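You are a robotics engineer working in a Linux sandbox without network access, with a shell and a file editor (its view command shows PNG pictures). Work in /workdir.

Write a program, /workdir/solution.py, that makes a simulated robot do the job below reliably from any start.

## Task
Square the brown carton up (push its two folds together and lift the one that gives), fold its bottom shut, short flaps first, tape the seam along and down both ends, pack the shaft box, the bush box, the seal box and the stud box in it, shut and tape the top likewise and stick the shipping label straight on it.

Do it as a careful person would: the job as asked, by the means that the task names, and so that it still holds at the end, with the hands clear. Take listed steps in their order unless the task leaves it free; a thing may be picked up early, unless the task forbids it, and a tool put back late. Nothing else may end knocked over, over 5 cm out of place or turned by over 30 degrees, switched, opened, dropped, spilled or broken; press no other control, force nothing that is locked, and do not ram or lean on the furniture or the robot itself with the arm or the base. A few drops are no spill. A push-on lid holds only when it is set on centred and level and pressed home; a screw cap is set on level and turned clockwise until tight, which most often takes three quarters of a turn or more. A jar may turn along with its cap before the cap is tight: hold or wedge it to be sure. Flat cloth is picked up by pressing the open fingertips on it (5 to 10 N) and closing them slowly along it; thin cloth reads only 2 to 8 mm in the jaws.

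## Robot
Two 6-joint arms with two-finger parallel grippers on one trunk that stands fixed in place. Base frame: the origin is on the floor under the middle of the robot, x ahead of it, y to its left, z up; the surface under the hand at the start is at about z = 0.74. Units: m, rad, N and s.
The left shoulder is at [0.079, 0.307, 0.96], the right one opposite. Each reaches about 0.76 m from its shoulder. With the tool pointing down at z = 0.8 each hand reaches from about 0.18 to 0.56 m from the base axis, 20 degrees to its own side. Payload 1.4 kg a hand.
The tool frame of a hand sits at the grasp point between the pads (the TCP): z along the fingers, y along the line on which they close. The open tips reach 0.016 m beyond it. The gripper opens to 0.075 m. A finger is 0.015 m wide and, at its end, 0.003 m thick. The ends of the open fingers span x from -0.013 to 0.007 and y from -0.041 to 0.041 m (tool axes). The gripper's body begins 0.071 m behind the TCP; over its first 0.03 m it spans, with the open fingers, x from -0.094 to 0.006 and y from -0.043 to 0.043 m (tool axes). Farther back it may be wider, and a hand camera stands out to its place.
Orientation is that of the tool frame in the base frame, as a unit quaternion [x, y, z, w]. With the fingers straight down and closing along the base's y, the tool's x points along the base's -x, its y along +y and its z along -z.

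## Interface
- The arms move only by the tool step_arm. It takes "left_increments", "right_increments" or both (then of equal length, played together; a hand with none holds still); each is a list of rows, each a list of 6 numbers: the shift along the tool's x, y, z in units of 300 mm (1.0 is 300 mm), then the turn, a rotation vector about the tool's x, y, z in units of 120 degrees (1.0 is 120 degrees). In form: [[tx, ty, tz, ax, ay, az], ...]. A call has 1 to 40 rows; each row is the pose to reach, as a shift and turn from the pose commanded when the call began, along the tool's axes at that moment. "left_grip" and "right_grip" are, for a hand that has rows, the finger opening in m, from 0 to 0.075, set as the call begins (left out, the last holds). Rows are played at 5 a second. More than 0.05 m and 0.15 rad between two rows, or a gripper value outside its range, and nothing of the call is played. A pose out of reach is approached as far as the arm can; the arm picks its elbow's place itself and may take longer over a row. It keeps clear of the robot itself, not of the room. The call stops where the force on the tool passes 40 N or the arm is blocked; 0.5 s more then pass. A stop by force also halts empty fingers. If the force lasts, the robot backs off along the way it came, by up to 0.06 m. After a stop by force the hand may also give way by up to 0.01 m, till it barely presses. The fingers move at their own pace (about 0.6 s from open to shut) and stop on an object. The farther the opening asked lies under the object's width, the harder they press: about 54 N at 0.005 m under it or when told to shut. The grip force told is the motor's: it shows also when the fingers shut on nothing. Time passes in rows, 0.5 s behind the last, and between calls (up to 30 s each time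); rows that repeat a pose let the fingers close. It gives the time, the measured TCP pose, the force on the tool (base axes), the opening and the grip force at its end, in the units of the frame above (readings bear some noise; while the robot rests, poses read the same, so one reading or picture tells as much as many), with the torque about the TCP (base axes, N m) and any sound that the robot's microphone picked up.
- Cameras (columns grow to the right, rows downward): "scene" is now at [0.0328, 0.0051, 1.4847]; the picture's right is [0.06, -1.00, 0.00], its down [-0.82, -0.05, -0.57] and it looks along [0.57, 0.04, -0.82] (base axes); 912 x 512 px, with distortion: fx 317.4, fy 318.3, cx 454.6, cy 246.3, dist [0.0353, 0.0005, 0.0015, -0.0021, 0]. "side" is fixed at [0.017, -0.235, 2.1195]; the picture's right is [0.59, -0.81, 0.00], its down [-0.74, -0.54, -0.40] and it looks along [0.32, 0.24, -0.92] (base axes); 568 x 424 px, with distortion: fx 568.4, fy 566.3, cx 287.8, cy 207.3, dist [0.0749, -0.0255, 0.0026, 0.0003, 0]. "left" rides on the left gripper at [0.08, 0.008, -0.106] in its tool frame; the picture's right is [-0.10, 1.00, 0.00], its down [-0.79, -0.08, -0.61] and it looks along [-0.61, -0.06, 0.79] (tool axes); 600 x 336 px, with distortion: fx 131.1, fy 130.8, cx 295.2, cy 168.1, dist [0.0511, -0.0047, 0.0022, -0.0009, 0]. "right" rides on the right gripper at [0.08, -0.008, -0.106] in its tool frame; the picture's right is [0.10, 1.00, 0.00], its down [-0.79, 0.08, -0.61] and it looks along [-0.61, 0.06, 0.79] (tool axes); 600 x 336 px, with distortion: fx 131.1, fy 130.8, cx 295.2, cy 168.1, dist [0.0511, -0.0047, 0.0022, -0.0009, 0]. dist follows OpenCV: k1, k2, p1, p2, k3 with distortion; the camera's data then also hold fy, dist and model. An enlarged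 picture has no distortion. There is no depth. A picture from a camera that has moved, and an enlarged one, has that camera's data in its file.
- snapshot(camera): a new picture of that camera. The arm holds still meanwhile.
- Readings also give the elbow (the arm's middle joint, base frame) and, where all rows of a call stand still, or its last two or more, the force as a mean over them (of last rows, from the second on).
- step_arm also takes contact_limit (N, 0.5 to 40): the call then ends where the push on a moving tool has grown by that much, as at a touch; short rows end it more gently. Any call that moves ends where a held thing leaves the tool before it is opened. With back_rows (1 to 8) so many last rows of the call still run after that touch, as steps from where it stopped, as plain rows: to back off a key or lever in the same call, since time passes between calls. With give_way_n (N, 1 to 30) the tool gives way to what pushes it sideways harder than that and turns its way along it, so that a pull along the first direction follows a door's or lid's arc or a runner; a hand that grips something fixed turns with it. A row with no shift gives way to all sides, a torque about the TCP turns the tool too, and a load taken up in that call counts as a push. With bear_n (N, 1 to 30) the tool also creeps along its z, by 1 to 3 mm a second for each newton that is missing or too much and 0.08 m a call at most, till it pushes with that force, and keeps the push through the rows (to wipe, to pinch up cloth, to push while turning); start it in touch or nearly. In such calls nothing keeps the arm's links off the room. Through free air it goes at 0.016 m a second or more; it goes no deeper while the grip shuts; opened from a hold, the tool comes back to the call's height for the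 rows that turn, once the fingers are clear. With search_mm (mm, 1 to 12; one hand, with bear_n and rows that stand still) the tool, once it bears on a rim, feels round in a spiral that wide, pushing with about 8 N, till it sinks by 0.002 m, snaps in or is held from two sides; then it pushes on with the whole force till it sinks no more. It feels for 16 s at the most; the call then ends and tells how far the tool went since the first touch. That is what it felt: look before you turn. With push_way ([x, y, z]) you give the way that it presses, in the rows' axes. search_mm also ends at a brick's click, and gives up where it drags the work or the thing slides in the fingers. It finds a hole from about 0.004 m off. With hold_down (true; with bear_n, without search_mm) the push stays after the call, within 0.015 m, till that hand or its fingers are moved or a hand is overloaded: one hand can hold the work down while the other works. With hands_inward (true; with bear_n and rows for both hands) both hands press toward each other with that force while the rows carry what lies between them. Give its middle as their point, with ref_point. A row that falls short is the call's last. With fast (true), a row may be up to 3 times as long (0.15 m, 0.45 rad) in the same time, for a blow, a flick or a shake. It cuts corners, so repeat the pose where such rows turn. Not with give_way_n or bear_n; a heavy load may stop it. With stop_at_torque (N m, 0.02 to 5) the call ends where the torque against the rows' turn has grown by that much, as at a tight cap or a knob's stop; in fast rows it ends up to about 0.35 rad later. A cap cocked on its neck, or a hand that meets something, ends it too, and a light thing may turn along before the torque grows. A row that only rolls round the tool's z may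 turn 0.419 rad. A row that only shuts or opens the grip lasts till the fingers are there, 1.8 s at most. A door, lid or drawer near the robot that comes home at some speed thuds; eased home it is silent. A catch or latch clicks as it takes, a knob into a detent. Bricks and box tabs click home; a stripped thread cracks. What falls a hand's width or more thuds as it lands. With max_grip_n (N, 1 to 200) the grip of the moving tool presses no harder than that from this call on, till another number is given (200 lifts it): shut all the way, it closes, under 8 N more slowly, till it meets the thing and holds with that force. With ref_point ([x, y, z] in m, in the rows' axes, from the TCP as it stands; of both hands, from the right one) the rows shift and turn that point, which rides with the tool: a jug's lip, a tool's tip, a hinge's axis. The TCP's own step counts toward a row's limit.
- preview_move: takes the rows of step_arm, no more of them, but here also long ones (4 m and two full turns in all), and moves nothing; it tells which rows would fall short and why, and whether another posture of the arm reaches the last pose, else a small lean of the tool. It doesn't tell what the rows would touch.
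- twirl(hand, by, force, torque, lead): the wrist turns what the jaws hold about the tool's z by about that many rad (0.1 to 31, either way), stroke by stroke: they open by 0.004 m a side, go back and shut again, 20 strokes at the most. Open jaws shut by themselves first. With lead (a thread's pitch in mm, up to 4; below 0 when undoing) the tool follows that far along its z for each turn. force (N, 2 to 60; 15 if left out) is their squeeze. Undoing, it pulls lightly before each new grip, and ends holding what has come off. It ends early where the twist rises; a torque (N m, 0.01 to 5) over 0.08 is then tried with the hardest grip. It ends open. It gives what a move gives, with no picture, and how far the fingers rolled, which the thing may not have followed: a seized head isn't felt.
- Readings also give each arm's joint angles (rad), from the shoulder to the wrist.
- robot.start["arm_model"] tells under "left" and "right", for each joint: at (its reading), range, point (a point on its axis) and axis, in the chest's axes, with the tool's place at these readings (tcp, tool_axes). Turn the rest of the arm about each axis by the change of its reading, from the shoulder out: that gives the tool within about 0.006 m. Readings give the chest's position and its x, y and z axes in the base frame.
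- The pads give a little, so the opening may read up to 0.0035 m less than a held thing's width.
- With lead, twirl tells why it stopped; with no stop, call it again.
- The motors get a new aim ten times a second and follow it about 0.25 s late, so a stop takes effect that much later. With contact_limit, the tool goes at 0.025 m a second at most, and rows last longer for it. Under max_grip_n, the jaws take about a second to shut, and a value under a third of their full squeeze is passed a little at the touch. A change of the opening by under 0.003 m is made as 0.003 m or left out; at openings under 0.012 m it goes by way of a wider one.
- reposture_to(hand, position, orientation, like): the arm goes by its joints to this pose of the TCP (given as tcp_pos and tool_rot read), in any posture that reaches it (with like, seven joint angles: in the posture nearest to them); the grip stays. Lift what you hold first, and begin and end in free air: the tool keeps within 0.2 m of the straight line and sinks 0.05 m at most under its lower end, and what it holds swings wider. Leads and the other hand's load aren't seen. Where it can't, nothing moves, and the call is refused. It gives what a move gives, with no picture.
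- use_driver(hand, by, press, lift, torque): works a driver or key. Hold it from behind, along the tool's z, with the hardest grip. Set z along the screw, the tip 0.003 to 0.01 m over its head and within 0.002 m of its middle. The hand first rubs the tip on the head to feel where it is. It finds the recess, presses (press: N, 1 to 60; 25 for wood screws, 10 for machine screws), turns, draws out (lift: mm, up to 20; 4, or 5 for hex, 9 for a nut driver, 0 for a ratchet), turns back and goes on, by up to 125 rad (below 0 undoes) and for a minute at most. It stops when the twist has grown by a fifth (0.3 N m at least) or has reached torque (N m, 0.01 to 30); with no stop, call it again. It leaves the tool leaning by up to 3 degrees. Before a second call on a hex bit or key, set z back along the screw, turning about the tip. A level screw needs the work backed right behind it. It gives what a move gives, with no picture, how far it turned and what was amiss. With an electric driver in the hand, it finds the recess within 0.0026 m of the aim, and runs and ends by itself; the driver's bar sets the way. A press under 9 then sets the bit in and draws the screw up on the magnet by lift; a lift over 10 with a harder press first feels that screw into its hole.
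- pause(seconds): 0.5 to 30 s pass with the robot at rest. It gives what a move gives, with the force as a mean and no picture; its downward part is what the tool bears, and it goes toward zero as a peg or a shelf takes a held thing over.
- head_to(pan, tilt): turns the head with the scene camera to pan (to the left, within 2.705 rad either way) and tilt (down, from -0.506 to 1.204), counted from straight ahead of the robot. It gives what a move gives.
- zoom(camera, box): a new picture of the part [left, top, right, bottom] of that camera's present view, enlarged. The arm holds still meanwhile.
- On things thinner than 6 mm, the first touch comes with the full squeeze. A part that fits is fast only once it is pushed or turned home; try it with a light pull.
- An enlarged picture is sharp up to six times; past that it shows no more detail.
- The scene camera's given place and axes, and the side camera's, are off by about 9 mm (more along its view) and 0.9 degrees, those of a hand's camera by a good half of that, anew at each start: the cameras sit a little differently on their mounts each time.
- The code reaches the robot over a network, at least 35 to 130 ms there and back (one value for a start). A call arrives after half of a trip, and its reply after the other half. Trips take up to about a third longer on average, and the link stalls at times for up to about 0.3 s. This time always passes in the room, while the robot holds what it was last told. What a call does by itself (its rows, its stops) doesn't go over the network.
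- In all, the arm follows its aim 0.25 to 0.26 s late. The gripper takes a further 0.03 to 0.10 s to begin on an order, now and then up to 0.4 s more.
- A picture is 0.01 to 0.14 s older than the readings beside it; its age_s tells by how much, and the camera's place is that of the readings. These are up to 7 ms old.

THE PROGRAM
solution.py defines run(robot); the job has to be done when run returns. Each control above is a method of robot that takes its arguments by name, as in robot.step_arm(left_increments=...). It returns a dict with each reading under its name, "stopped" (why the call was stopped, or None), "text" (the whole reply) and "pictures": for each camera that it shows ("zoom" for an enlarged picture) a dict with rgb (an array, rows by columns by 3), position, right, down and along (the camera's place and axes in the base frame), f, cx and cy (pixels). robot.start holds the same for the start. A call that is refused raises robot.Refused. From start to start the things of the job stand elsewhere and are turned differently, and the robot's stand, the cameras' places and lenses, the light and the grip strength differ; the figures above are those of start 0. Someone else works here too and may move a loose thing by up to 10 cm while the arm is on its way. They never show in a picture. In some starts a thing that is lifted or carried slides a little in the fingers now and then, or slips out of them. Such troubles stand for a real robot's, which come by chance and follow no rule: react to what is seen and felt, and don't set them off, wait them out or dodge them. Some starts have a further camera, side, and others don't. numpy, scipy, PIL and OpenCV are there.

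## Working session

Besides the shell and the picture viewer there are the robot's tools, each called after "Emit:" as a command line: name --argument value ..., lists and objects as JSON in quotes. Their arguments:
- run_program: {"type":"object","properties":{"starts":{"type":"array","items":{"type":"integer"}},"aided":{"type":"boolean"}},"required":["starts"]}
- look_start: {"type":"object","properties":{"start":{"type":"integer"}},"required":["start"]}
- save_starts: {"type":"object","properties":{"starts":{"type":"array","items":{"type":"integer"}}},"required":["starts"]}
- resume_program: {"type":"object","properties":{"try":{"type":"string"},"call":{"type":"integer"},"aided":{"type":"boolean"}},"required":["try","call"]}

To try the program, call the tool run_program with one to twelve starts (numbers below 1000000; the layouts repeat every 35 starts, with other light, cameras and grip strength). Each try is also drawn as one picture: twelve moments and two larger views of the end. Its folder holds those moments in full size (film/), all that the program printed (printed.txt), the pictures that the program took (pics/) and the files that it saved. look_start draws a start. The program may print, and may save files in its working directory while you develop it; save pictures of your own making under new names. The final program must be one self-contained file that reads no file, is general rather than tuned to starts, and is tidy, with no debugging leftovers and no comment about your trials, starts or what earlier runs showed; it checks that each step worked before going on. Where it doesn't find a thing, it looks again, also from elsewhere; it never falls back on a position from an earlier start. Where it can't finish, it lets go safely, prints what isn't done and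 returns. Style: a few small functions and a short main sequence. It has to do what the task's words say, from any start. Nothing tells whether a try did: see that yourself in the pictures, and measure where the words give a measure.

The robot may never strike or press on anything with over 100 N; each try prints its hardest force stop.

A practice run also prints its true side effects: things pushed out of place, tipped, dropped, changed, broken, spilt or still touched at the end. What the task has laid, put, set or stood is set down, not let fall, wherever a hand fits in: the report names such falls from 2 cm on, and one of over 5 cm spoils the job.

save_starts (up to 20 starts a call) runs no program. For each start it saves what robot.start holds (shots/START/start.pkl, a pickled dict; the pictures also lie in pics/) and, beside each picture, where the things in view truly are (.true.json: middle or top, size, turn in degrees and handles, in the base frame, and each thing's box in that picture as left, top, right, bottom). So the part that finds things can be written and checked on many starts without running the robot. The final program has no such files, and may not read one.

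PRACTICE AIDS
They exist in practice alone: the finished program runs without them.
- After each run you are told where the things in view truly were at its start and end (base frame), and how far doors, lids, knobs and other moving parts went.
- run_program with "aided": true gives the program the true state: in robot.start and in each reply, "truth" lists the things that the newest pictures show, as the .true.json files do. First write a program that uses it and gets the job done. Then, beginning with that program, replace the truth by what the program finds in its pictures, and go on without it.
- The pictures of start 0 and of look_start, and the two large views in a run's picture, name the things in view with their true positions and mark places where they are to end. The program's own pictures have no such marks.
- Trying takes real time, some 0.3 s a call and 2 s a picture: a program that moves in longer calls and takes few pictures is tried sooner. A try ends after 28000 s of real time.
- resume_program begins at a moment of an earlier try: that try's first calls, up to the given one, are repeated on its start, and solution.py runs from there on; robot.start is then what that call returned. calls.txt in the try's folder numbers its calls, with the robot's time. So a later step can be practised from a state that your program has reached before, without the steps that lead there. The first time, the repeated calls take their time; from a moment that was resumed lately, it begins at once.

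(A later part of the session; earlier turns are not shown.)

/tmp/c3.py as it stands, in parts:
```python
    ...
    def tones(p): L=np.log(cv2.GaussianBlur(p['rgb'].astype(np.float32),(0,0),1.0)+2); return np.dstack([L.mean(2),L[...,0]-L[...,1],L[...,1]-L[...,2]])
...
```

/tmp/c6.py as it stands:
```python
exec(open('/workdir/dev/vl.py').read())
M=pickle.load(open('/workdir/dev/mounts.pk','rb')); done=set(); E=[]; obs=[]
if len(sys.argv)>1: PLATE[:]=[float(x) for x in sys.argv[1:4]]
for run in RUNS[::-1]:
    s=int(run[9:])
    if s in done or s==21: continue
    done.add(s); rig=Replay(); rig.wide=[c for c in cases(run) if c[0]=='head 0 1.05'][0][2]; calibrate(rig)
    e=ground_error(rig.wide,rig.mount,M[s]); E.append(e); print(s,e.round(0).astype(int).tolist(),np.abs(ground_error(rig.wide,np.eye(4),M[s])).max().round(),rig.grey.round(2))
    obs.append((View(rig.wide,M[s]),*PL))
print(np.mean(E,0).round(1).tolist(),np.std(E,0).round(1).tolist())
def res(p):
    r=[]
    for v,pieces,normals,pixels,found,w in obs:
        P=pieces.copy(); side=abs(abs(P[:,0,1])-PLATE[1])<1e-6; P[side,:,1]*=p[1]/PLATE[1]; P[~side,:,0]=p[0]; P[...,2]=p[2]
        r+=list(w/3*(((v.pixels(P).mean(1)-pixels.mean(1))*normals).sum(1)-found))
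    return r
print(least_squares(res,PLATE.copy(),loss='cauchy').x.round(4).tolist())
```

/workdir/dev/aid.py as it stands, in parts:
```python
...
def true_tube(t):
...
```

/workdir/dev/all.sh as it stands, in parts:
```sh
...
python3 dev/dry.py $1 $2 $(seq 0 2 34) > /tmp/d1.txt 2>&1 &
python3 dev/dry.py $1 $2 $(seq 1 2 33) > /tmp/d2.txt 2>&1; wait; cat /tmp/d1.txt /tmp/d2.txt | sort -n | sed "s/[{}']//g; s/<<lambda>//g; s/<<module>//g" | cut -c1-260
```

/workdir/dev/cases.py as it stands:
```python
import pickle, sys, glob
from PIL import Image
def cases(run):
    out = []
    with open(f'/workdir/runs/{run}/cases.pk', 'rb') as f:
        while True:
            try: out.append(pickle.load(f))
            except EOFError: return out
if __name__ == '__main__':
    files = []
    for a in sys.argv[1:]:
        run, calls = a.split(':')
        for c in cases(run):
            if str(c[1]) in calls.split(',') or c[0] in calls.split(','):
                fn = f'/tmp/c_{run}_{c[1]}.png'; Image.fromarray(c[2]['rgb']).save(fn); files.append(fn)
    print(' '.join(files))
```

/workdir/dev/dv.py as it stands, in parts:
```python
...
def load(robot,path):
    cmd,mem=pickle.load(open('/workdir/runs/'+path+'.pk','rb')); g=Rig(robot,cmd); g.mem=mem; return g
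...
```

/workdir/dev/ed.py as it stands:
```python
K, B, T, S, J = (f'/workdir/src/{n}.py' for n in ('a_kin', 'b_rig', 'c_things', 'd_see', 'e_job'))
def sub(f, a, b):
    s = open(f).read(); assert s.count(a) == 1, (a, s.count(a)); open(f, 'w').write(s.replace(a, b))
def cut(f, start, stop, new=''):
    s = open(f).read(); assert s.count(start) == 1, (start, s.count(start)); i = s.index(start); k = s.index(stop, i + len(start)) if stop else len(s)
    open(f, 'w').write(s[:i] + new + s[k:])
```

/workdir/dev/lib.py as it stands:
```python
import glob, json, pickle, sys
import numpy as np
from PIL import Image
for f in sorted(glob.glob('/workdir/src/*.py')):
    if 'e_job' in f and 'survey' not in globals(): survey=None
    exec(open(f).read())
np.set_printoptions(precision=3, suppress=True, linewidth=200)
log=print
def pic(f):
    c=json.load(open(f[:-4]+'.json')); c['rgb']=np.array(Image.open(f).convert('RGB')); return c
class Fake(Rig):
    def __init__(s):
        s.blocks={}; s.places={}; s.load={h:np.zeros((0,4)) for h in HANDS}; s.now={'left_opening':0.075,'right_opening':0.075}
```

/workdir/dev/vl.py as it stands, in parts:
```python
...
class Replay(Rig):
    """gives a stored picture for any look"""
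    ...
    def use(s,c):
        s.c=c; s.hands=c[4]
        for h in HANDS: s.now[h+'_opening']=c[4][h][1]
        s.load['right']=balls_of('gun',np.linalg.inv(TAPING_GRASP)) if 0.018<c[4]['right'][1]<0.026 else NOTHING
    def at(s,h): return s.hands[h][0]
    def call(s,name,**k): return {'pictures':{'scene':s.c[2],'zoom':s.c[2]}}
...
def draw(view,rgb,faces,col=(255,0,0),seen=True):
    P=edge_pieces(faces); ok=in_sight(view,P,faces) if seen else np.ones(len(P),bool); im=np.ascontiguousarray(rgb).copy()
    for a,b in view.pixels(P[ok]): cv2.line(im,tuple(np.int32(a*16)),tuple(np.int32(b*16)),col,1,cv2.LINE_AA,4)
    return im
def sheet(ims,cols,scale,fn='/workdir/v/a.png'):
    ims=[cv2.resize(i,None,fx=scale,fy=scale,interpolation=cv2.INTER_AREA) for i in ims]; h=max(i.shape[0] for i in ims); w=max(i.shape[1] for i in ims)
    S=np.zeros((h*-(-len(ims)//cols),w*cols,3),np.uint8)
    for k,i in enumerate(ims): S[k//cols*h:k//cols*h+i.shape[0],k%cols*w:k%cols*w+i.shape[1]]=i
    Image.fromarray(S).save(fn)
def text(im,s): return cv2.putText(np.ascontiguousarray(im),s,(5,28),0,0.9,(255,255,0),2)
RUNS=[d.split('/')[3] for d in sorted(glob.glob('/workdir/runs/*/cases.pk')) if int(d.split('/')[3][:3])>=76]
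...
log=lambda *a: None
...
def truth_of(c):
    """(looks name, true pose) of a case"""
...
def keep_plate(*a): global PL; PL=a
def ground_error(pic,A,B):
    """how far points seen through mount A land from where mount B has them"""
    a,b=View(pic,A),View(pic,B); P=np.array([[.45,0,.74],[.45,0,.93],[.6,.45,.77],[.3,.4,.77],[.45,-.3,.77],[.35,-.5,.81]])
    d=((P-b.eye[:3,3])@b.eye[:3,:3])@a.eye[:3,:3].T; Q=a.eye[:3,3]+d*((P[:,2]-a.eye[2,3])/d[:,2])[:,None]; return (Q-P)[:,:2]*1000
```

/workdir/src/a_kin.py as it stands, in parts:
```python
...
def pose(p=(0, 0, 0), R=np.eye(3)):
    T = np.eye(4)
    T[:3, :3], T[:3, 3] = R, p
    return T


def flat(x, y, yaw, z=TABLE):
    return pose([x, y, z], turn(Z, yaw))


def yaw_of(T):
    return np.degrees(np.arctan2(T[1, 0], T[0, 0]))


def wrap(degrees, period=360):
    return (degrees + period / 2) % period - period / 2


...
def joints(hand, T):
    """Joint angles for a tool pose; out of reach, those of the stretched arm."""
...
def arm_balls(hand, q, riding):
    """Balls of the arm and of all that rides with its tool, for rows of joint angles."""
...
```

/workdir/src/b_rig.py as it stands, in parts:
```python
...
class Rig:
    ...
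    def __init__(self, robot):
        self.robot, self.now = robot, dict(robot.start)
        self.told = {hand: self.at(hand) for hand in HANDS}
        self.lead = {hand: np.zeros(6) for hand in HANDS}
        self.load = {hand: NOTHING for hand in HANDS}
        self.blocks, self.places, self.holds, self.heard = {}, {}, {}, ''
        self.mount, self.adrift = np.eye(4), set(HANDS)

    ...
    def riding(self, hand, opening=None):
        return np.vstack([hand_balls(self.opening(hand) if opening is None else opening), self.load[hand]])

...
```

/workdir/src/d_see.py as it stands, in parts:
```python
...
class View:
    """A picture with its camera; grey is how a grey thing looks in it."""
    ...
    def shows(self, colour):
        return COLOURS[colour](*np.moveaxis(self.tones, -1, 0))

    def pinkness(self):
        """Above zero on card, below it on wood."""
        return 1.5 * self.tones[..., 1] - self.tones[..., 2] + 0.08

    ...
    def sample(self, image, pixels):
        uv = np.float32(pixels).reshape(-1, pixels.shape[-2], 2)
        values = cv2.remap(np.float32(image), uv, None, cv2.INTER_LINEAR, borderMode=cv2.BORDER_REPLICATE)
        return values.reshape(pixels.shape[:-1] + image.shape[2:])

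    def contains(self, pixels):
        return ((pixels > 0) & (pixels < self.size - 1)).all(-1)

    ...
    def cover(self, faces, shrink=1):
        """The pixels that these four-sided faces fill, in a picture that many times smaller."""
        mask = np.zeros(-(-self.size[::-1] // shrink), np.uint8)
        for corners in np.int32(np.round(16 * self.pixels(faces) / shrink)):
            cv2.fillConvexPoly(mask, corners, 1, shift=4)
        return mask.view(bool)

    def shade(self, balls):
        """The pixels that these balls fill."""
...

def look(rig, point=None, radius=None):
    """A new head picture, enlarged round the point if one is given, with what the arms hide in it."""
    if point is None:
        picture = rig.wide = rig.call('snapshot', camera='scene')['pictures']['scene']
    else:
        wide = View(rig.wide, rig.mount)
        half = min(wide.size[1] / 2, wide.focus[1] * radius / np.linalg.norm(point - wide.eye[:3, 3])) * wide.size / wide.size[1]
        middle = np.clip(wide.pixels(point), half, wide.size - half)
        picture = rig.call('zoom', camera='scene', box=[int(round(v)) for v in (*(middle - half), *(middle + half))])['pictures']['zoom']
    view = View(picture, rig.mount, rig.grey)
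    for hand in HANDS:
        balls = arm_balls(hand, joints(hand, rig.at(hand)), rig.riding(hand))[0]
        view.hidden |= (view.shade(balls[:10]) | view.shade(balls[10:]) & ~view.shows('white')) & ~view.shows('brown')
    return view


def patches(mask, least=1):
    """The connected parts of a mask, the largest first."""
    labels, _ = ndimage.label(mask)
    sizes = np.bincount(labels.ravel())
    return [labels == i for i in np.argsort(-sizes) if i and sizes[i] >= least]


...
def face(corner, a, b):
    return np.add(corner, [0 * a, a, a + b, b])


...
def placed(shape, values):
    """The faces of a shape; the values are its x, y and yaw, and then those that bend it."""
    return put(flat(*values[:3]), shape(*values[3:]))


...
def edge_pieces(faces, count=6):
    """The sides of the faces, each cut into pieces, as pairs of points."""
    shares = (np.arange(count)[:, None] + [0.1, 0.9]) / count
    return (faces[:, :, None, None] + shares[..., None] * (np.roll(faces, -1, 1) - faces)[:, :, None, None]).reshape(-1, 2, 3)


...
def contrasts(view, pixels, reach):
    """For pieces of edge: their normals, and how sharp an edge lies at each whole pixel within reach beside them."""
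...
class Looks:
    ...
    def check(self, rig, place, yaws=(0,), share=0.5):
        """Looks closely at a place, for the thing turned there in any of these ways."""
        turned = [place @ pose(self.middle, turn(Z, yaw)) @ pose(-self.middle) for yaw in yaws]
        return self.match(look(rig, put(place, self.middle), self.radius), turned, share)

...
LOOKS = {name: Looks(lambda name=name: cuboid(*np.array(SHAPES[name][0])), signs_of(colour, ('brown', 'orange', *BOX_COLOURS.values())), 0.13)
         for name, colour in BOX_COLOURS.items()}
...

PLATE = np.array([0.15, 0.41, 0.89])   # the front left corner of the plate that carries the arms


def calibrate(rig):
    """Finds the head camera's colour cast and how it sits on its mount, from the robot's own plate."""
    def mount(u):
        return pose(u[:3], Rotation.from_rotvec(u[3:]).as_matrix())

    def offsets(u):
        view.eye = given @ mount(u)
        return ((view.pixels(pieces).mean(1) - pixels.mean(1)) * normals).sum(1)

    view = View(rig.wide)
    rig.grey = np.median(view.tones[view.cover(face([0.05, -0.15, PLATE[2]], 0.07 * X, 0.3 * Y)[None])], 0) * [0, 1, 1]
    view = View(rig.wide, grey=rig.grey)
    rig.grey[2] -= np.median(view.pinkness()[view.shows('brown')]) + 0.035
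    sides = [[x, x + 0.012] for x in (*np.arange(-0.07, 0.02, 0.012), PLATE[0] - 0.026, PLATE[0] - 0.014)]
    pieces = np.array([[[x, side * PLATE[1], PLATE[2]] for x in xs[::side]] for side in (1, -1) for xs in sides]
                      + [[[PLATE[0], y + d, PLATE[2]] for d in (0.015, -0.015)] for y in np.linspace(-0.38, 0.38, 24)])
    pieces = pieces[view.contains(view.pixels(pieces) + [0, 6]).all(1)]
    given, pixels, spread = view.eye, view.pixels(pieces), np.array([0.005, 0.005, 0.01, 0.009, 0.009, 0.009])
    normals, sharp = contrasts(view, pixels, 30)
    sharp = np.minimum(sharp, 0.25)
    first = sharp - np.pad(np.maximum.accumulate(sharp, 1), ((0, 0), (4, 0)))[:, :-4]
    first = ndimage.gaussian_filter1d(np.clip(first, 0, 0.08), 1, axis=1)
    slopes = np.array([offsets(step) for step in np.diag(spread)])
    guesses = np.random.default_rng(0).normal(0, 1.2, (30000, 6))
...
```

```bash
cd /workdir && python3 - <<'EOF'
exec(open('/workdir/dev/ed.py').read())
sub(S, "for x in xs[::side]]", "for x in xs[::-side]]")
sub(S, "for d in (0.015, -0.015)]", "for d in (-0.015, 0.015)]")
sub(S, "PLATE = np.array([0.15, 0.41, 0.89])", "PLATE = np.array([0.156, 0.41, 0.89])")
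EOF
python3 /tmp/c6.py; cat /tmp/all.txt; cat /tmp/d1.txt /tmp/d2.txt | sort -n | sed "s/[{}']//g; s/<<lambda>//g; s/<<module>//g" | cut -c1-250
```

```text
8 [[-2, 0], [-2, 0], [-3, -2], [-2, -1], [-2, 0], [-2, -1]] 14.0 [-0.    0.06  0.06]
7 [[1, 0], [0, 0], [3, 2], [1, 1], [1, -1], [0, -1]] 22.0 [-0.    0.01  0.06]
4 [[0, -1], [0, -1], [0, 0], [-1, 0], [0, -1], [0, -1]] 29.0 [-0. -0.  0.]
34 [[-1, 0], [0, 0], [-3, 0], [-2, 0], [1, 0], [2, -2]] 14.0 [-0.   -0.    0.05]
26 [[-1, 1], [-1, 2], [1, 0], [0, 1], [-2, 0], [-3, 0]] 11.0 [-0.    0.01  0.08]
24 [[-1, -2], [-1, -3], [1, -2], [1, -1], [-2, 0], [-2, 1]] 20.0 [-0.    0.02  0.03]
19 [[1, 0], [0, 0], [3, 4], [0, 2], [1, -1], [0, -2]] 22.0 [-0.   -0.05 -0.  ]
14 [[-5, 5], [-8, 4], [-6, 1], [-3, 0], [-6, 11], [-5, 16]] 35.0 [-0.   -0.02  0.02]
12 [[3, 0], [2, 1], [2, 0], [2, 0], [3, -2], [2, -4]] 18.0 [-0.    0.03  0.04]
10 [[-2, 0], [-2, 0], [-3, -2], [-1, -1], [-2, 0], [-1, 0]] 8.0 [-0.   -0.01  0.08]
1 [[-2, 0], [-1, 0], [-3, -1], [-2, 0], [-2, 0], [-1, 0]] 11.0 [ 0.   -0.16 -0.07]
5 [[-2, 0], [-1, 0], [-3, -1], [-2, -1], [-1, 0], [0, 0]] 9.0 [-0.   -0.04  0.05]
3 [[0, 1], [2, 3], [-1, -2], [1, 1], [0, 0], [0, -2]] 22.0 [-0.   -0.01 -0.02]
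25 [[4, -1], [2, 0], [6, 3], [2, 1], [3, -3], [2, -4]] 12.0 [-0.    0.05  0.08]
23 [[-2, -1], [-2, 0], [-5, -4], [-3, -4], [-1, 0], [1, 0]] 24.0 [-0.    0.    0.05]
2 [[-1, 0], [-1, 0], [-1, 0], [-1, -1], [-1, 0], [-1, -1]] 17.0 [-0.   -0.01  0.04]
13 [[-2, 1], [-2, 2], [-4, -3], [-2, -1], [-1, 0], [-1, -1]] 15.0 [-0.    0.01  0.05]
0 [[-1, 0], [0, 0], [0, 2], [-1, 1], [-1, -1], [-1, -1]] 19.0 [-0.   -0.02 -0.01]
[[-0.7, 0.2], [-0.8, 0.4], [-0.9, -0.3], [-0.7, -0.2], [-0.6, 0.1], [-0.6, -0.0]] [[1.9, 1.4], [2.1, 1.5], [3.1, 2.0], [1.5, 1.3], [2.0, 2.7], [1.6, 4.0]]
[0.1697, 0.4522, 0.8296]
0 t 1011 cpu 30 gun: 6, drag: 3, stud: 2, seal: 2, swin: 4, slid: 1, shaf: 1, bush: 1 (0.38,0.18,17) (0.45,0.12,14) (0.45,0.08,0) (0.42,-0.09,53)  
1 t 1031 cpu 27 gun: 6, drag: 3, stud: 2, seal: 2, slid: 2, bush: 2, swin: 2, shaf: 1 (0.46,0.03,5) (0.45,0.00,0) (0.45,0.00,0) (0.48,-0.06,67)  l shaft box -0.006 slide_box<pull_box
2 t 994 cpu 30 gun: 6, bush: 2, seal: 2, drag: 3, slid: 1, stud: 2, swin: 2, shaf: 2 (0.42,0.15,11) (0.45,0.00,0) (0.45,0.00,0) (0.45,-0.06,60)  
3 t 1002 cpu 29 gun: 6, drag: 3, stud: 2, seal: 2, swin: 2, slid: 2, shaf: 1, bush: 1 (0.42,0.15,11) (0.45,0.00,0) (0.45,0.00,0) (0.45,-0.06,60)  
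4 t 991 cpu 28 gun: 6, bush: 2, drag: 3, shaf: 2, stud: 2, seal: 2, swin: 2 (0.38,0.15,11) (0.45,0.00,0) (0.45,0.00,0) (0.42,-0.09,53)  
5 t 117 cpu 16 gun: 2, drag: 1, bush: 2, stud: 1 (0.42,0.15,11) (0.48,0.06,8) (0.48,0.06,8) (0.45,-0.06,60) FAIL 2 the shaft box cannot be moved @shift_box<persist<clear_boxes 
6 t 987 cpu 28 gun: 6, seal: 2, drag: 3, shaf: 2, swin: 2, bush: 2, slid: 1, stud: 1 (0.44,0.03,5) (0.48,0.03,4) (0.48,0.03,4) (0.42,-0.09,53)  r body -0.034 travel<set_down; r body -0.038 set_down<carry; r body -0.038 release<set_down; r body -0.022
7 t 991 cpu 28 gun: 6, slid: 2, drag: 3, bush: 2, shaf: 2, swin: 2, seal: 2, stud: 1 (0.46,0.03,5) (0.45,0.00,0) (0.45,0.00,0) (0.45,-0.06,60)  r gun -0.014 meet_folds<crack_open
8 t 991 cpu 34 gun: 6, drag: 5, stud: 2, seal: 2, swin: 2, slid: 1, shaf: 1, bush: 1 (0.42,0.15,11) (0.45,0.09,13) (0.45,0.09,13) (0.42,-0.09,53)  
9 t 959 cpu 34 gun: 6, drag: 3, shaf: 2, stud: 2, slid: 1, swin: 2, bush: 1, seal: 1 (0.40,0.06,11) (0.45,0.00,0) (0.45,0.00,0) (0.42,-0.09,53)  
10 t 877 cpu 31 gun: 4, drag: 2, stud: 2, swin: 2, slid: 2, shaf: 1, bush: 1, seal: 1 (0.42,0.15,11) (0.45,0.03,4) (0.45,0.03,4) (0.48,-0.06,67) FAIL 16 there is no room @best<drag<slide_shut r feeder -0.003 turn_over<upend
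11 t 964 cpu 32 gun: 6, drag: 3, shaf: 2, stud: 2, swin: 2, slid: 2, bush: 1, seal: 1 (0.38,0.15,11) (0.45,0.00,0) (0.45,0.00,0) (0.42,-0.09,53)  l shaft box -0.005 turn_over<upend
12 t 846 cpu 26 gun: 4, seal: 2, drag: 2, shaf: 2, bush: 2, swin: 2, stud: 1 (0.38,0.15,11) (0.42,0.03,5) (0.42,0.03,5) (0.42,-0.09,53) FAIL 16 there is no room @best<return_gun 
13 t 894 cpu 33 gun: 4, drag: 3, seal: 2, swin: 2, bush: 2, slid: 1, shaf: 2, stud: 1 (0.42,0.15,11) (0.45,0.09,13) (0.45,0.09,13) (0.48,-0.06,67) FAIL 16 there is no room @best<drag<slide_shut arms 0.002 insist<let_go
14 t 952 cpu 28 gun: 6, stud: 2, drag: 3, shaf: 2, swin: 2, bush: 1, seal: 1 (0.44,0.03,5) (0.48,0.03,4) (0.48,0.03,4) (0.42,-0.09,53)  r feeder -0.003 meet_folds<crack_open
15 t 951 cpu 26 gun: 6, drag: 3, bush: 2, stud: 2, seal: 2, swin: 2, shaf: 1 (0.38,0.18,17) (0.39,0.12,17) (0.42,0.08,0) (0.42,-0.06,53)  r feeder -0.006 meet_folds<crack_open; r feeder -0.004 turn_over<upend
16 t 990 cpu 32 gun: 6, drag: 3, shaf: 2, bush: 2, seal: 2, swin: 2, stud: 1 (0.40,0.03,5) (0.45,0.00,0) (0.45,0.00,0) (0.42,-0.09,53)  
17 t 1010 cpu 32 gun: 6, drag: 3, bush: 2, stud: 2, seal: 2, swin: 2, slid: 1, shaf: 1 (0.42,0.15,11) (0.45,0.00,0) (0.45,0.00,0) (0.48,-0.06,67)  
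18 t 965 cpu 31 gun: 6, shaf: 2, drag: 4, seal: 2, slid: 1, swin: 2, bush: 1, stud: 1 (0.38,0.15,11) (0.45,0.03,4) (0.45,0.03,4) (0.42,-0.09,53)  r body -0.006 pick<take_gun; l body -0.007 slide_box<pull_box
19 t 930 cpu 36 gun: 6, drag: 3, seal: 2, swin: 2, shaf: 1, bush: 1, stud: 1 (0.40,0.06,11) (0.45,0.00,0) (0.45,0.00,0) (0.42,-0.09,53)  
20 t 998 cpu 29 gun: 6, drag: 4, bush: 3, stud: 2, swin: 2, slid: 1, shaf: 1, seal: 1 (0.42,0.15,11) (0.45,0.03,4) (0.45,0.03,4) (0.42,-0.09,53)  
21 t 1009 cpu 39 gun: 6, drag: 3, stud: 2, seal: 2, swin: 2, slid: 2, shaf: 1, bush: 1 (0.46,0.12,5) (0.45,0.00,0) (0.45,0.00,0) (0.51,0.00,60)  r gun -0.004 turn_over<upend
22 t 928 cpu 25 gun: 6, drag: 3, shaf: 2, swin: 2, bush: 1, seal: 1, stud: 1 (0.40,0.06,11) (0.45,0.00,0) (0.45,0.00,0) (0.42,-0.09,53)  
23 t 820 cpu 22 gun: 4, drag: 2, swin: 2, slid: 1, shaf: 1, bush: 1, seal: 1, stud: 1 (0.40,0.15,17) (0.39,0.12,20) (0.42,0.08,0) (0.45,-0.06,60) FAIL 16 there is no room @best<drag<slide_shut r feeder -0.005 meet_folds<crack_open
24 t 963 cpu 27 gun: 6, drag: 3, bush: 2, seal: 2, slid: 1, stud: 2, swin: 2, shaf: 1 (0.38,0.15,11) (0.45,0.03,4) (0.45,0.03,4) (0.42,-0.09,53)  r body -0.006 pick<take_gun; l body -0.008 slide_box<pull_box
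25 t 974 cpu 26 gun: 6, drag: 3, shaf: 2, bush: 2, stud: 2, swin: 2, slid: 1, seal: 1 (0.40,0.15,11) (0.45,0.00,0) (0.45,0.00,0) (0.42,-0.09,53)  arms -0.008 insist<roll
26 t 971 cpu 27 gun: 6, drag: 3, bush: 2, stud: 2, swin: 3, slid: 2, shaf: 1, seal: 1 (0.42,0.15,11) (0.48,0.06,8) (0.48,0.06,8) (0.42,-0.09,53)  arms 0.002 insist<let_go; l bush box -0.003 slide_box<pull_box
27 t 969 cpu 27 gun: 6, drag: 3, shaf: 2, stud: 2, swin: 2, bush: 1, slid: 1, seal: 1 (0.42,0.15,11) (0.45,0.09,13) (0.45,0.09,13) (0.42,-0.09,53)  arms 0.002 insist<let_go
28 t 989 cpu 37 gun: 6, drag: 5, bush: 2, stud: 2, seal: 2, swin: 3, shaf: 1 (0.38,0.18,17) (0.45,0.09,13) (0.45,0.09,13) (0.42,-0.09,53)  
29 t 952 cpu 35 gun: 6, drag: 3, bush: 2, seal: 2, swin: 2, slid: 1, shaf: 1, stud: 1 (0.46,0.03,5) (0.45,0.00,0) (0.45,0.00,0) (0.45,-0.06,60)  r gun -0.011 meet_folds<crack_open
```

```bash
cd /workdir && cat > /tmp/e4.py <<'EOF'
exec(open('/workdir/dev/ed.py').read())
cut(S, "def look(rig", "def patches", '''def look(rig, point=None, radius=None):
    """A new head picture, enlarged round the point if one is given."""
    if point is None:
        rig.wide = rig.call('snapshot', camera='scene')['pictures']['scene']
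        return head_view(rig, rig.wide)
    wide = View(rig.wide, rig.mount)
    half = min(wide.size[1] / 2, wide.focus[1] * radius / np.linalg.norm(point - wide.eye[:3, 3])) * wide.size / wide.size[1]
    middle = np.clip(wide.pixels(point), half, wide.size - half)
    box = [int(round(v)) for v in (*(middle - half), *(middle + half))]
    return head_view(rig, rig.call('zoom', camera='scene', box=box)['pictures']['zoom'])


def head_view(rig, picture):
    """A picture of the head camera, with what the arms hide in it."""
    view = View(picture, rig.mount, rig.grey)
    for hand in HANDS:
        balls = arm_balls(hand, joints(hand, rig.at(hand)), rig.riding(hand))[0]
        view.hidden |= (view.shade(balls[:10]) | view.shade(balls[10:]) & ~view.shows('white')) & ~view.shows('brown')
    return view


''')
cut(S, "def calibrate(rig)", None, '''def plate_edges(view):
    """Where pieces of the plate's edge should show, and how sharp the first edge outward from the plate is beside them."""
    front, side, z = PLATE
    corners = np.array([[-0.07, -side, z], [front, -side, z], [front, side, z], [-0.07, side, z]])
    pieces = edge_pieces(corners[None], 16)[:48]
    pixels = view.pixels(pieces)
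    pieces = pieces[view.contains(pixels + [0, 6]).all(1) & ~view.sample(view.hidden, pixels).any(1)]
    normals, sharp = contrasts(view, view.pixels(pieces), 32)
    sharp = np.minimum(sharp, 0.25)
    return pieces.mean(1), normals, sharp, sharp - np.pad(np.maximum.accumulate(sharp, 1), ((0, 0), (4, 0)))[:, :-4]


def calibrate(rig, views):
    """Finds how the head camera sits on its mount, from the edges of the robot's own plate."""
    def mount(u):
        return pose(u[:3] * [0.006, 0.006, 0.011], Rotation.from_rotvec(0.009 * u[3:]).as_matrix())

    def offsets(u):
        return np.concatenate([((view.pixels(put(view.eye @ np.linalg.inv(mount(u)) @ np.linalg.inv(view.eye), points)) - view.pixels(points)) * normals).sum(1)
                               for view, (points, normals, _, _) in zip(views, edges)])

    edges = [plate_edges(view) for view in views]
    sharp, first = (np.vstack([edge[k] for edge in edges]) for k in (2, 3))
    slopes, places, u = np.array([offsets(step) for step in np.eye(6)]), np.arange(-32, 33), np.zeros(6)
    for blur in (3, 2, 1.3, 1):
        guesses = u + np.random.default_rng(0).normal(0, 0.15 * blur ** 2, (8000, 6))
        marks = ndimage.gaussian_filter1d(np.clip(first, 0, 0.08), blur, axis=1)
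        u = guesses[marks[np.arange(len(marks)), np.clip(np.int32(np.round(guesses @ slopes)) + 32, 0, 64)].sum(1).argmax()]
    for reach in (3, 2):
        window = sharp * (abs(places - offsets(u)[:, None]) <= reach)
        peak = window ** 2 * (window > 0.6 * window.max(1, keepdims=True))
        found, weights = peak @ places / (peak.sum(1) + 1e-9), np.clip(window.max(1) / 0.05 - 0.3, 0, 1)
        u = least_squares(lambda v: np.r_[2 * np.arctan(1.5 * weights * (offsets(v) - found)), v], u).x
    log('mount', u, np.sort(abs(offsets(u) - found))[::8], keep_plate(edges, found, weights))
    rig.mount = mount(u)


def balance(rig):
    """Finds the head camera's colour cast from the grey plate and the wood."""
    view = View(rig.wide)
    rig.grey = np.median(view.tones[view.cover(face([0.05, -0.15, PLATE[2]], 0.07 * X, 0.3 * Y)[None])], 0) * [0, 1, 1]
    view = View(rig.wide, grey=rig.grey)
    rig.grey[2] -= np.median(view.pinkness()[view.shows('brown')]) + 0.035
''')
sub(B, "self.mount, self.adrift = np.eye(4), set(HANDS)", "self.mount, self.grey, self.adrift = np.eye(4), np.zeros(3), set(HANDS)")
EOF
python3 /tmp/e4.py; cat >> dev/vl.py <<'EOF'
def calibrated(run):
    cs=cases(run); s=int(run[9:]); rig=Replay(); c=[c for c in cs if c[0]=='head 0 1.05'][0]; rig.wide=c[2]; balance(rig)
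    st=pickle.load(open(f'/workdir/shots/{s}/start.pkl','rb')); R=Robot0(st); r0=Rig(R); r0.grey=rig.grey; rig.use(c)
    rig.views=[head_view(r0,st['pictures']['scene']),head_view(rig,c[2])]; calibrate(rig,rig.views); return rig,cs
class Robot0:
    def __init__(s,st): s.start=st
EOF
cat > /tmp/c6.py <<'EOF'
exec(open('/workdir/dev/vl.py').read())
M=pickle.load(open('/workdir/dev/mounts.pk','rb')); done=set(); E=[]; obs=[]
if len(sys.argv)>1: PLATE[:]=[float(x) for x in sys.argv[1:4]]
for run in RUNS[::-1]:
    s=int(run[9:])
    if s in done or s==21: continue
    done.add(s); rig,cs=calibrated(run)
    e=ground_error(rig.wide,rig.mount,M[s]); E.append(e); print(s,e.round(0).astype(int).tolist(),[len(x[0]) for x in PL[0]])
print(np.mean(E,0).round(1).tolist(),np.std(E,0).round(1).tolist())
EOF
python3 /tmp/c6.py
```

```text
8 [[14, -27], [22, -23], [18, -7], [4, -8], [18, -47], [14, -65]] [17, 36]
7 [[13, 19], [17, 13], [30, 51], [7, 41], [10, 8], [5, 4]] [22, 32]
4 [[-2, -1], [-2, -1], [-3, -1], [-2, -1], [-2, 0], [-1, 0]] [27, 39]
34 [[-1, 0], [0, 1], [-3, -1], [-2, 0], [1, -1], [2, -3]] [24, 37]
26 [[5, -8], [6, -7], [9, -1], [3, -1], [4, -14], [1, -19]] [13, 30]
24 [[1, -1], [1, -2], [4, 2], [2, 1], [0, 0], [0, 1]] [29, 34]
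19 [[-2, 0], [-2, 0], [-3, -1], [-2, -1], [-2, 0], [-2, -1]] [30, 38]
14 [[-1, -1], [-1, -2], [-1, 0], [-1, -1], [0, -1], [0, -1]] [29, 32]
12 [[3, 0], [2, 0], [3, 1], [2, 0], [3, -2], [2, -2]] [29, 33]
10 [[-2, 0], [-2, 2], [-4, -3], [-2, -1], [-1, 0], [-1, -1]] [13, 32]
1 [[-2, 0], [-1, 0], [-2, 0], [-1, 0], [-1, 0], [-1, 0]] [17, 36]
5 [[-2, 0], [-1, 1], [-4, -2], [-2, -1], [-1, 0], [0, 0]] [17, 30]
3 [[0, 2], [1, 4], [-2, -2], [1, 1], [0, 0], [0, -3]] [17, 29]
25 [[0, 0], [0, 0], [1, 0], [0, 0], [0, 0], [-1, 0]] [25, 34]
23 [[-3, -1], [-3, -1], [-6, -4], [-3, -4], [-2, 1], [0, 2]] [25, 39]
2 [[-2, 0], [-2, 1], [-3, -2], [-2, -1], [-1, 0], [-1, 0]] [25, 43]
13 [[-2, 1], [-2, 2], [-4, -2], [-2, -1], [-2, 1], [-1, 0]] [22, 32]
0 [[-1, 0], [-1, 0], [-1, 1], [-2, 1], [-1, -1], [-1, -1]] [21, 41]
[[0.9, -1.0], [1.8, -0.7], [1.6, 1.6], [-0.1, 1.4], [1.2, -3.1], [0.7, -4.9]] [[4.8, 8.0], [6.6, 6.6], [8.9, 12.2], [2.6, 9.9], [4.9, 11.4], [3.5, 15.3]]
```

```bash
cd /workdir && cat > /tmp/c7.py <<'EOF'
exec(open('/workdir/dev/vl.py').read())
M=pickle.load(open('/workdir/dev/mounts.pk','rb')); ims=[]
for run in ('078_start8','078_start7','078_start26'):
    s=int(run[9:]); rig,cs=calibrated(run); st=pickle.load(open(f'/workdir/shots/{s}/start.pkl','rb'))
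    for pic,view,(P,n,sharp,first) in zip((st['pictures']['scene'],rig.wide),rig.views,PL[0]):
        im=(255*(pic['rgb']/255)**0.55).astype(np.uint8); im=draw(View(pic,rig.mount),im,face([-0.07,-0.41,0.89],0.226*X,0.82*Y)[None],seen=False)
        for p,nn,f in zip(view.pixels(P),n,first):
            for k in np.nonzero(f>0.025)[0]: cv2.circle(im,tuple(np.int32(p+nn*(k-32))),1,(0,0,255) if f[k]<0.06 else (0,255,0),-1)
        ims.append(im[300:])
sheet(ims,2,1)
EOF
python3 /tmp/c7.py
```

```text
(no output)
```

View /workdir/v/a.png

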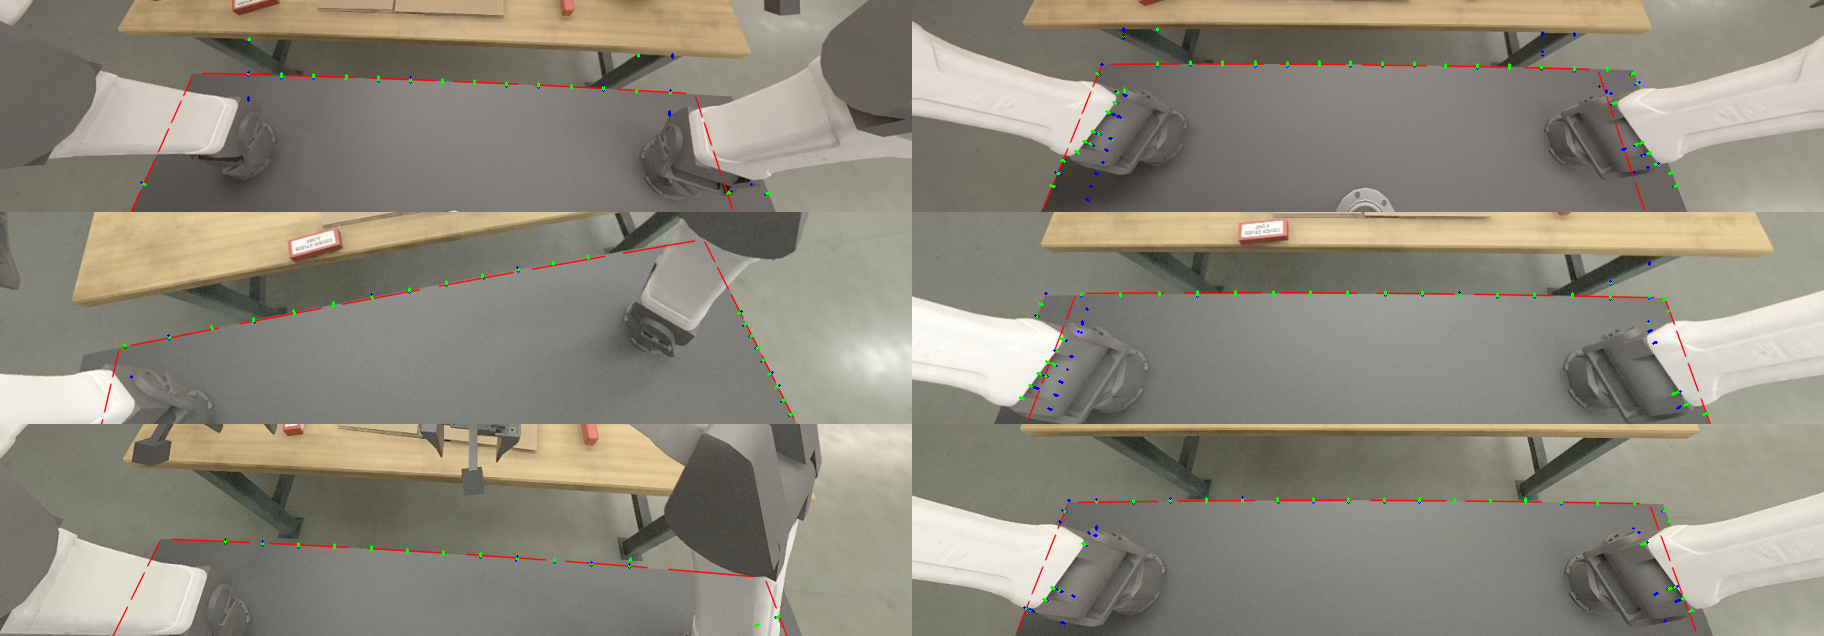

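```bash
cd /workdir && cat > /tmp/e5.py <<'EOF'
exec(open('/workdir/dev/ed.py').read())
sub(S, '''    """Where pieces of the plate's edge should show, and how sharp the first edge outward from the plate is beside them."""''', '''    """Pieces of the plate's edge that the retired arms leave in sight, and how sharp an edge, and the first one outward, is beside them."""''')
sub(S, """    pieces = edge_pieces(corners[None], 16)[:48]
    pixels = view.pixels(pieces)
    pieces = pieces[view.contains(pixels + [0, 6]).all(1) & ~view.sample(view.hidden, pixels).any(1)]
""", """    pieces = edge_pieces(corners[None], 24)[:72]
    pieces = pieces[view.contains(view.pixels(pieces) + [0, 6]).all(1) & (abs(pieces[:, :, 0] - 0.06) > 0.066).all(1)]
""")
sub(S, "np.clip(np.int32(np.round(guesses @ slopes)) + 32, 0, 64)].sum(1).argmax()]", "np.clip(np.int32(np.round(guesses @ slopes)) + 32, 0, 64)].sum(1) - 0.01 * (guesses ** 2).sum(1)).argmax()]")
sub(S, "        u = guesses[marks[", "        u = guesses[(marks[")
sub('/workdir/dev/vl.py', "head_view(r0,st['pictures']['scene']),head_view(rig,c[2])]", "head_view(rig,[c for c in cs if c[0]=='head 0 1.2'][0][2]),head_view(rig,c[2])]")
sub('/workdir/dev/vl.py', "st=pickle.load(open(f'/workdir/shots/{s}/start.pkl','rb')); R=Robot0(st); r0=Rig(R); r0.grey=rig.grey; ", "")
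EOF
python3 /tmp/e5.py; python3 /tmp/c6.py;  python3 /tmp/c6.py 0.1575 0.41 0.89 | tail -1; python3 /tmp/c6.py 0.1575 0.412 0.89 | tail -1; python3 /tmp/c6.py 0.16 0.418 0.879 | tail -1;
```

```text
8 [[-2, 0], [-1, 1], [-4, -3], [-2, -1], [-1, -1], [-1, -3]] [42, 32]
7 [[0, 0], [0, -1], [1, 1], [0, 1], [-1, 0], [-1, 0]] [42, 30]
4 [[1, -1], [1, -2], [2, 2], [0, 0], [0, -1], [0, -1]] [42, 36]
34 [[-1, 0], [0, 0], [-2, 0], [-2, 0], [0, -1], [1, -2]] [42, 30]
26 [[-1, 2], [-1, 3], [0, -1], [0, 1], [-1, 1], [-3, -1]] [42, 30]
24 [[3, -1], [2, -1], [4, 0], [3, 0], [2, -2], [1, -3]] [42, 30]
19 [[1, 0], [0, 0], [2, 2], [0, 1], [1, -2], [0, -2]] [42, 38]
14 [[-1, -1], [-1, -1], [-1, -1], [-2, -2], [0, -1], [0, -2]] [42, 30]
12 [[3, 0], [3, 1], [3, 1], [2, 0], [4, -2], [3, -4]] [42, 30]
10 [[0, 0], [0, 1], [-1, -1], [0, 0], [1, -1], [0, -2]] [42, 30]
1 [[-1, 0], [0, 0], [-1, 0], [-1, 0], [0, -1], [0, -1]] [42, 32]
5 [[0, 0], [0, 0], [0, 1], [0, 0], [0, 0], [0, 0]] [42, 30]
3 [[0, 1], [2, 3], [-1, -1], [1, 2], [1, 0], [1, -2]] [42, 30]
25 [[3, 0], [2, -1], [5, 3], [1, 1], [3, -2], [1, -2]] [42, 32]
23 [[0, -1], [-1, 0], [-3, -2], [-2, -3], [1, -1], [2, -2]] [42, 37]
2 [[0, 0], [0, 1], [0, 0], [-1, 0], [1, -1], [0, -2]] [42, 38]
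13 [[-1, 0], [-1, 2], [-3, -2], [-1, -1], [0, 0], [0, -2]] [42, 30]
0 [[0, 0], [0, 0], [0, 1], [-1, 0], [0, -1], [0, -3]] [42, 38]
[[0.3, -0.2], [0.2, 0.3], [0.0, -0.0], [-0.2, -0.0], [0.6, -1.0], [0.3, -1.8]] [[1.3, 0.7], [1.2, 1.3], [2.4, 1.5], [1.3, 1.1], [1.2, 0.7], [1.2, 0.9]]
[[2.1, -0.2], [2.0, 0.2], [2.2, 0.5], [1.5, 0.2], [2.3, -1.2], [1.9, -1.9]] [[1.6, 0.7], [1.4, 1.4], [2.8, 1.8], [1.4, 1.2], [1.4, 0.8], [1.3, 0.9]]
[[2.6, -0.2], [3.1, 0.3], [3.0, 1.7], [1.6, 1.5], [3.0, -2.2], [2.4, -4.0]] [[1.4, 0.7], [1.2, 1.2], [2.4, 1.4], [1.2, 1.1], [1.3, 0.7], [1.2, 0.7]]
[[1.9, -0.2], [2.0, 0.3], [1.7, 0.2], [1.3, 0.2], [2.2, -1.1], [1.9, -2.1]] [[1.5, 0.7], [1.3, 1.3], [2.5, 1.5], [1.3, 1.1], [1.4, 0.7], [1.3, 0.8]]
```

```bash
cd /workdir && sed -i 's/PLATE = np.array(\[0.156, 0.41, 0.89\])/PLATE = np.array([0.156, 0.409, 0.89])/' src/d_see.py && cat > dev/ev.py <<'EOF'
"""ev.py kinds(comma) runs-glob : errors of the finders"""
exec(open('/workdir/dev/vl.py').read())
import fnmatch, multiprocessing as mp
def true_flaps(t,C,end):
    out={}
    for k,x in t.items():
        if k.endswith(end+' flap'):
            p=put(np.linalg.inv(C),x['pivot'])
            if p[2]>0.05 and np.linalg.norm(p[:2])<0.14: out[('left' if p[1]>0 else 'right') if k[0] in 'lr' else ('far' if p[0]>0 else 'near')]=x['now']
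    return [out.get(k,np.nan) for k in ('left','right','far','near')]
def one(run):
    rig,cs=calibrated(run); out=[]; g=np.random.default_rng(1); last=None
    for c in cs:
        try: k,T=truth_of(c)
        except Exception: continue
        if k is None or not any(k.endswith(x) for x in KINDS): continue
        key=(k,T.round(3).tobytes(),c[4]['left'][0].round(2).tobytes(),c[4]['right'][0].round(2).tobytes())
        if key==last: continue
        last=key; rig.use(c); L=LOOKS[k]; t0=time.process_time()
        L.check(rig,T@flat(*g.uniform(-.015,.015,2),g.uniform(-7,7),0)); _,view,v,q,shown=LAST
        e=np.r_[(v[:2]-T[:2,3])*1000,wrap(v[2]-yaw_of(T),180)]; tr=[]
        if k in CREASE: tr=np.r_[true_tube(c[3])['s']-90,true_flaps(c[3],T,k)]
        if k in('tube','tipped'): tr=[true_tube(c[3])['s']]
        im=text(draw(view,c[2]['rgb'],placed(L.shape,v))[:,130:780],f'{run[:3]}/{run[9:]} {c[1]} q{q:.2f}')
        out.append((run,c[0],c[1],e,v[3:],np.array(tr),q,shown,time.process_time()-t0,im))
    return out
KINDS=sys.argv[1].split(',')
with mp.Pool(2) as p: R=sum(p.map(one,[r for r in RUNS if fnmatch.fnmatch(r,sys.argv[2])]),[])
bad=[]
for n in sorted({r[1] for r in R}):
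    S=[r for r in R if r[1]==n]; E=np.array([r[3] for r in S])
    print(n,len(S),'median',np.median(E,0).round(1),'p90',np.percentile(abs(E),90,0).round(1),'q',np.percentile([r[6] for r in S],[0,10,50]).round(2),'shown',np.percentile([r[7] for r in S],[0,10,50]).round(2),f'cpu {np.mean([r[8] for r in S]):.1f}')
    for r in S:
        d=np.nan_to_num(abs(r[4]-r[5])) if len(r[5]) else np.zeros(1)
        if len(d)==5:
            if r[5][3]>30 or r[5][4]>30: d[1:3]=0
            d[0]=0
        sev=max(np.hypot(*r[3][:2])/6,abs(r[3][2])/3,d.max()/(9 if len(d)>1 else 4),(1-r[6])/0.35)
        if sev>1: bad.append((sev,r))
bad.sort(key=lambda p:-p[0]); print(len(bad),'bad')
for sev,r in bad[:int(os.environ.get('N',12))]: print(' ',r[0],r[1],r[2],r[3].round(1),r[4].round(),r[5].round(),f'q {r[6]:.2f} shown {r[7]:.2f}')
if bad: sheet([r[9] for _,r in bad[:9]],3,0.85)
EOF
export OMP_NUM_THREADS=1 OPENBLAS_NUM_THREADS=1; time python3 dev/ev.py box,gun,label,tube '078*'
```

```text
bush box 19 median [ 0.4 -0.4  0.2] p90 [3.3 3.2 2.2] q [0.68 0.81 0.94] shown [0.11 0.62 1.  ] cpu 0.1
feeder 12 median [-0.3 -0.6  0. ] p90 [1.5 1.6 0.9] q [0.9 0.9 0.9] shown [1. 1. 1.] cpu 0.1
flat 38 median [-1.2 -2.   0.4] p90 [8.4 4.  1.8] q [0.63 0.69 0.85] shown [0.88 0.93 1.  ] cpu 0.2
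gun 43 median [-2.9  0.9  0.9] p90 [7.1 6.2 2.2] q [-0.98  0.11  0.9 ] shown [0.   0.03 0.95] cpu 0.1
seal box 19 median [-0.8 -0.8 -0.1] p90 [4.4 2.2 1.5] q [0.   0.57 0.89] shown [0.03 0.53 1.  ] cpu 0.1
shaft box 18 median [-1.  -0.3  0.4] p90 [3.1 3.5 4.5] q [0.61 0.78 0.93] shown [0.38 0.49 1.  ] cpu 0.1
shear 14 median [-1.8  1.  -0.1] p90 [ 3.5 11.6  1.2] q [0.7  0.71 0.82] shown [0.99 1.   1.  ] cpu 0.2
stud box 22 median [ 0.2 -0.8 -0.3] p90 [9.2 2.2 9. ] q [0.   0.48 0.89] shown [0.02 0.14 0.98] cpu 0.1
60 bad
  078_start26 stud box 82 [  9.7  -2.1 -20.6] [] [] q 0.47 shown 0.14
  078_start4 gun 314 [ 28.1 -28.3   5. ] [] [] q -0.80 shown 0.00
  078_start1 bush box 95 [ 10.1   1.7 -18.6] [] [] q 0.68 shown 0.11
  078_start8 gun 207 [-13.8   0.9   2.2] [] [] q -0.98 shown 0.00
  078_start14 gun 240 [ 2.9 -8.6 -9.4] [] [] q -0.89 shown 0.00
  078_start24 stud box 124 [-19.7  -0.9 -11.5] [] [] q 0.91 shown 0.62
  078_start7 gun 39 [ 12.3 -18.7   0.6] [] [] q 0.86 shown 0.36
  078_start7 stud box 95 [21.7 -4.9  4.9] [] [] q 0.00 shown 0.02
  078_start8 stud box 70 [ 3.2 -1.5 -9.2] [] [] q 0.59 shown 0.18
  078_start7 shear 153 [ -3.  -17.1  -2.4] [89.] [83.] q 0.70 shown 1.00
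  078_start19 gun 186 [ 6.  -6.6  3.5] [] [] q 0.00 shown 0.00
  078_start26 gun 250 [ -4.2 -11.3  -3.1] [] [] q 0.00 shown 0.00
real	0m18.354s
user	0m28.606s
sys	0m1.467s
```

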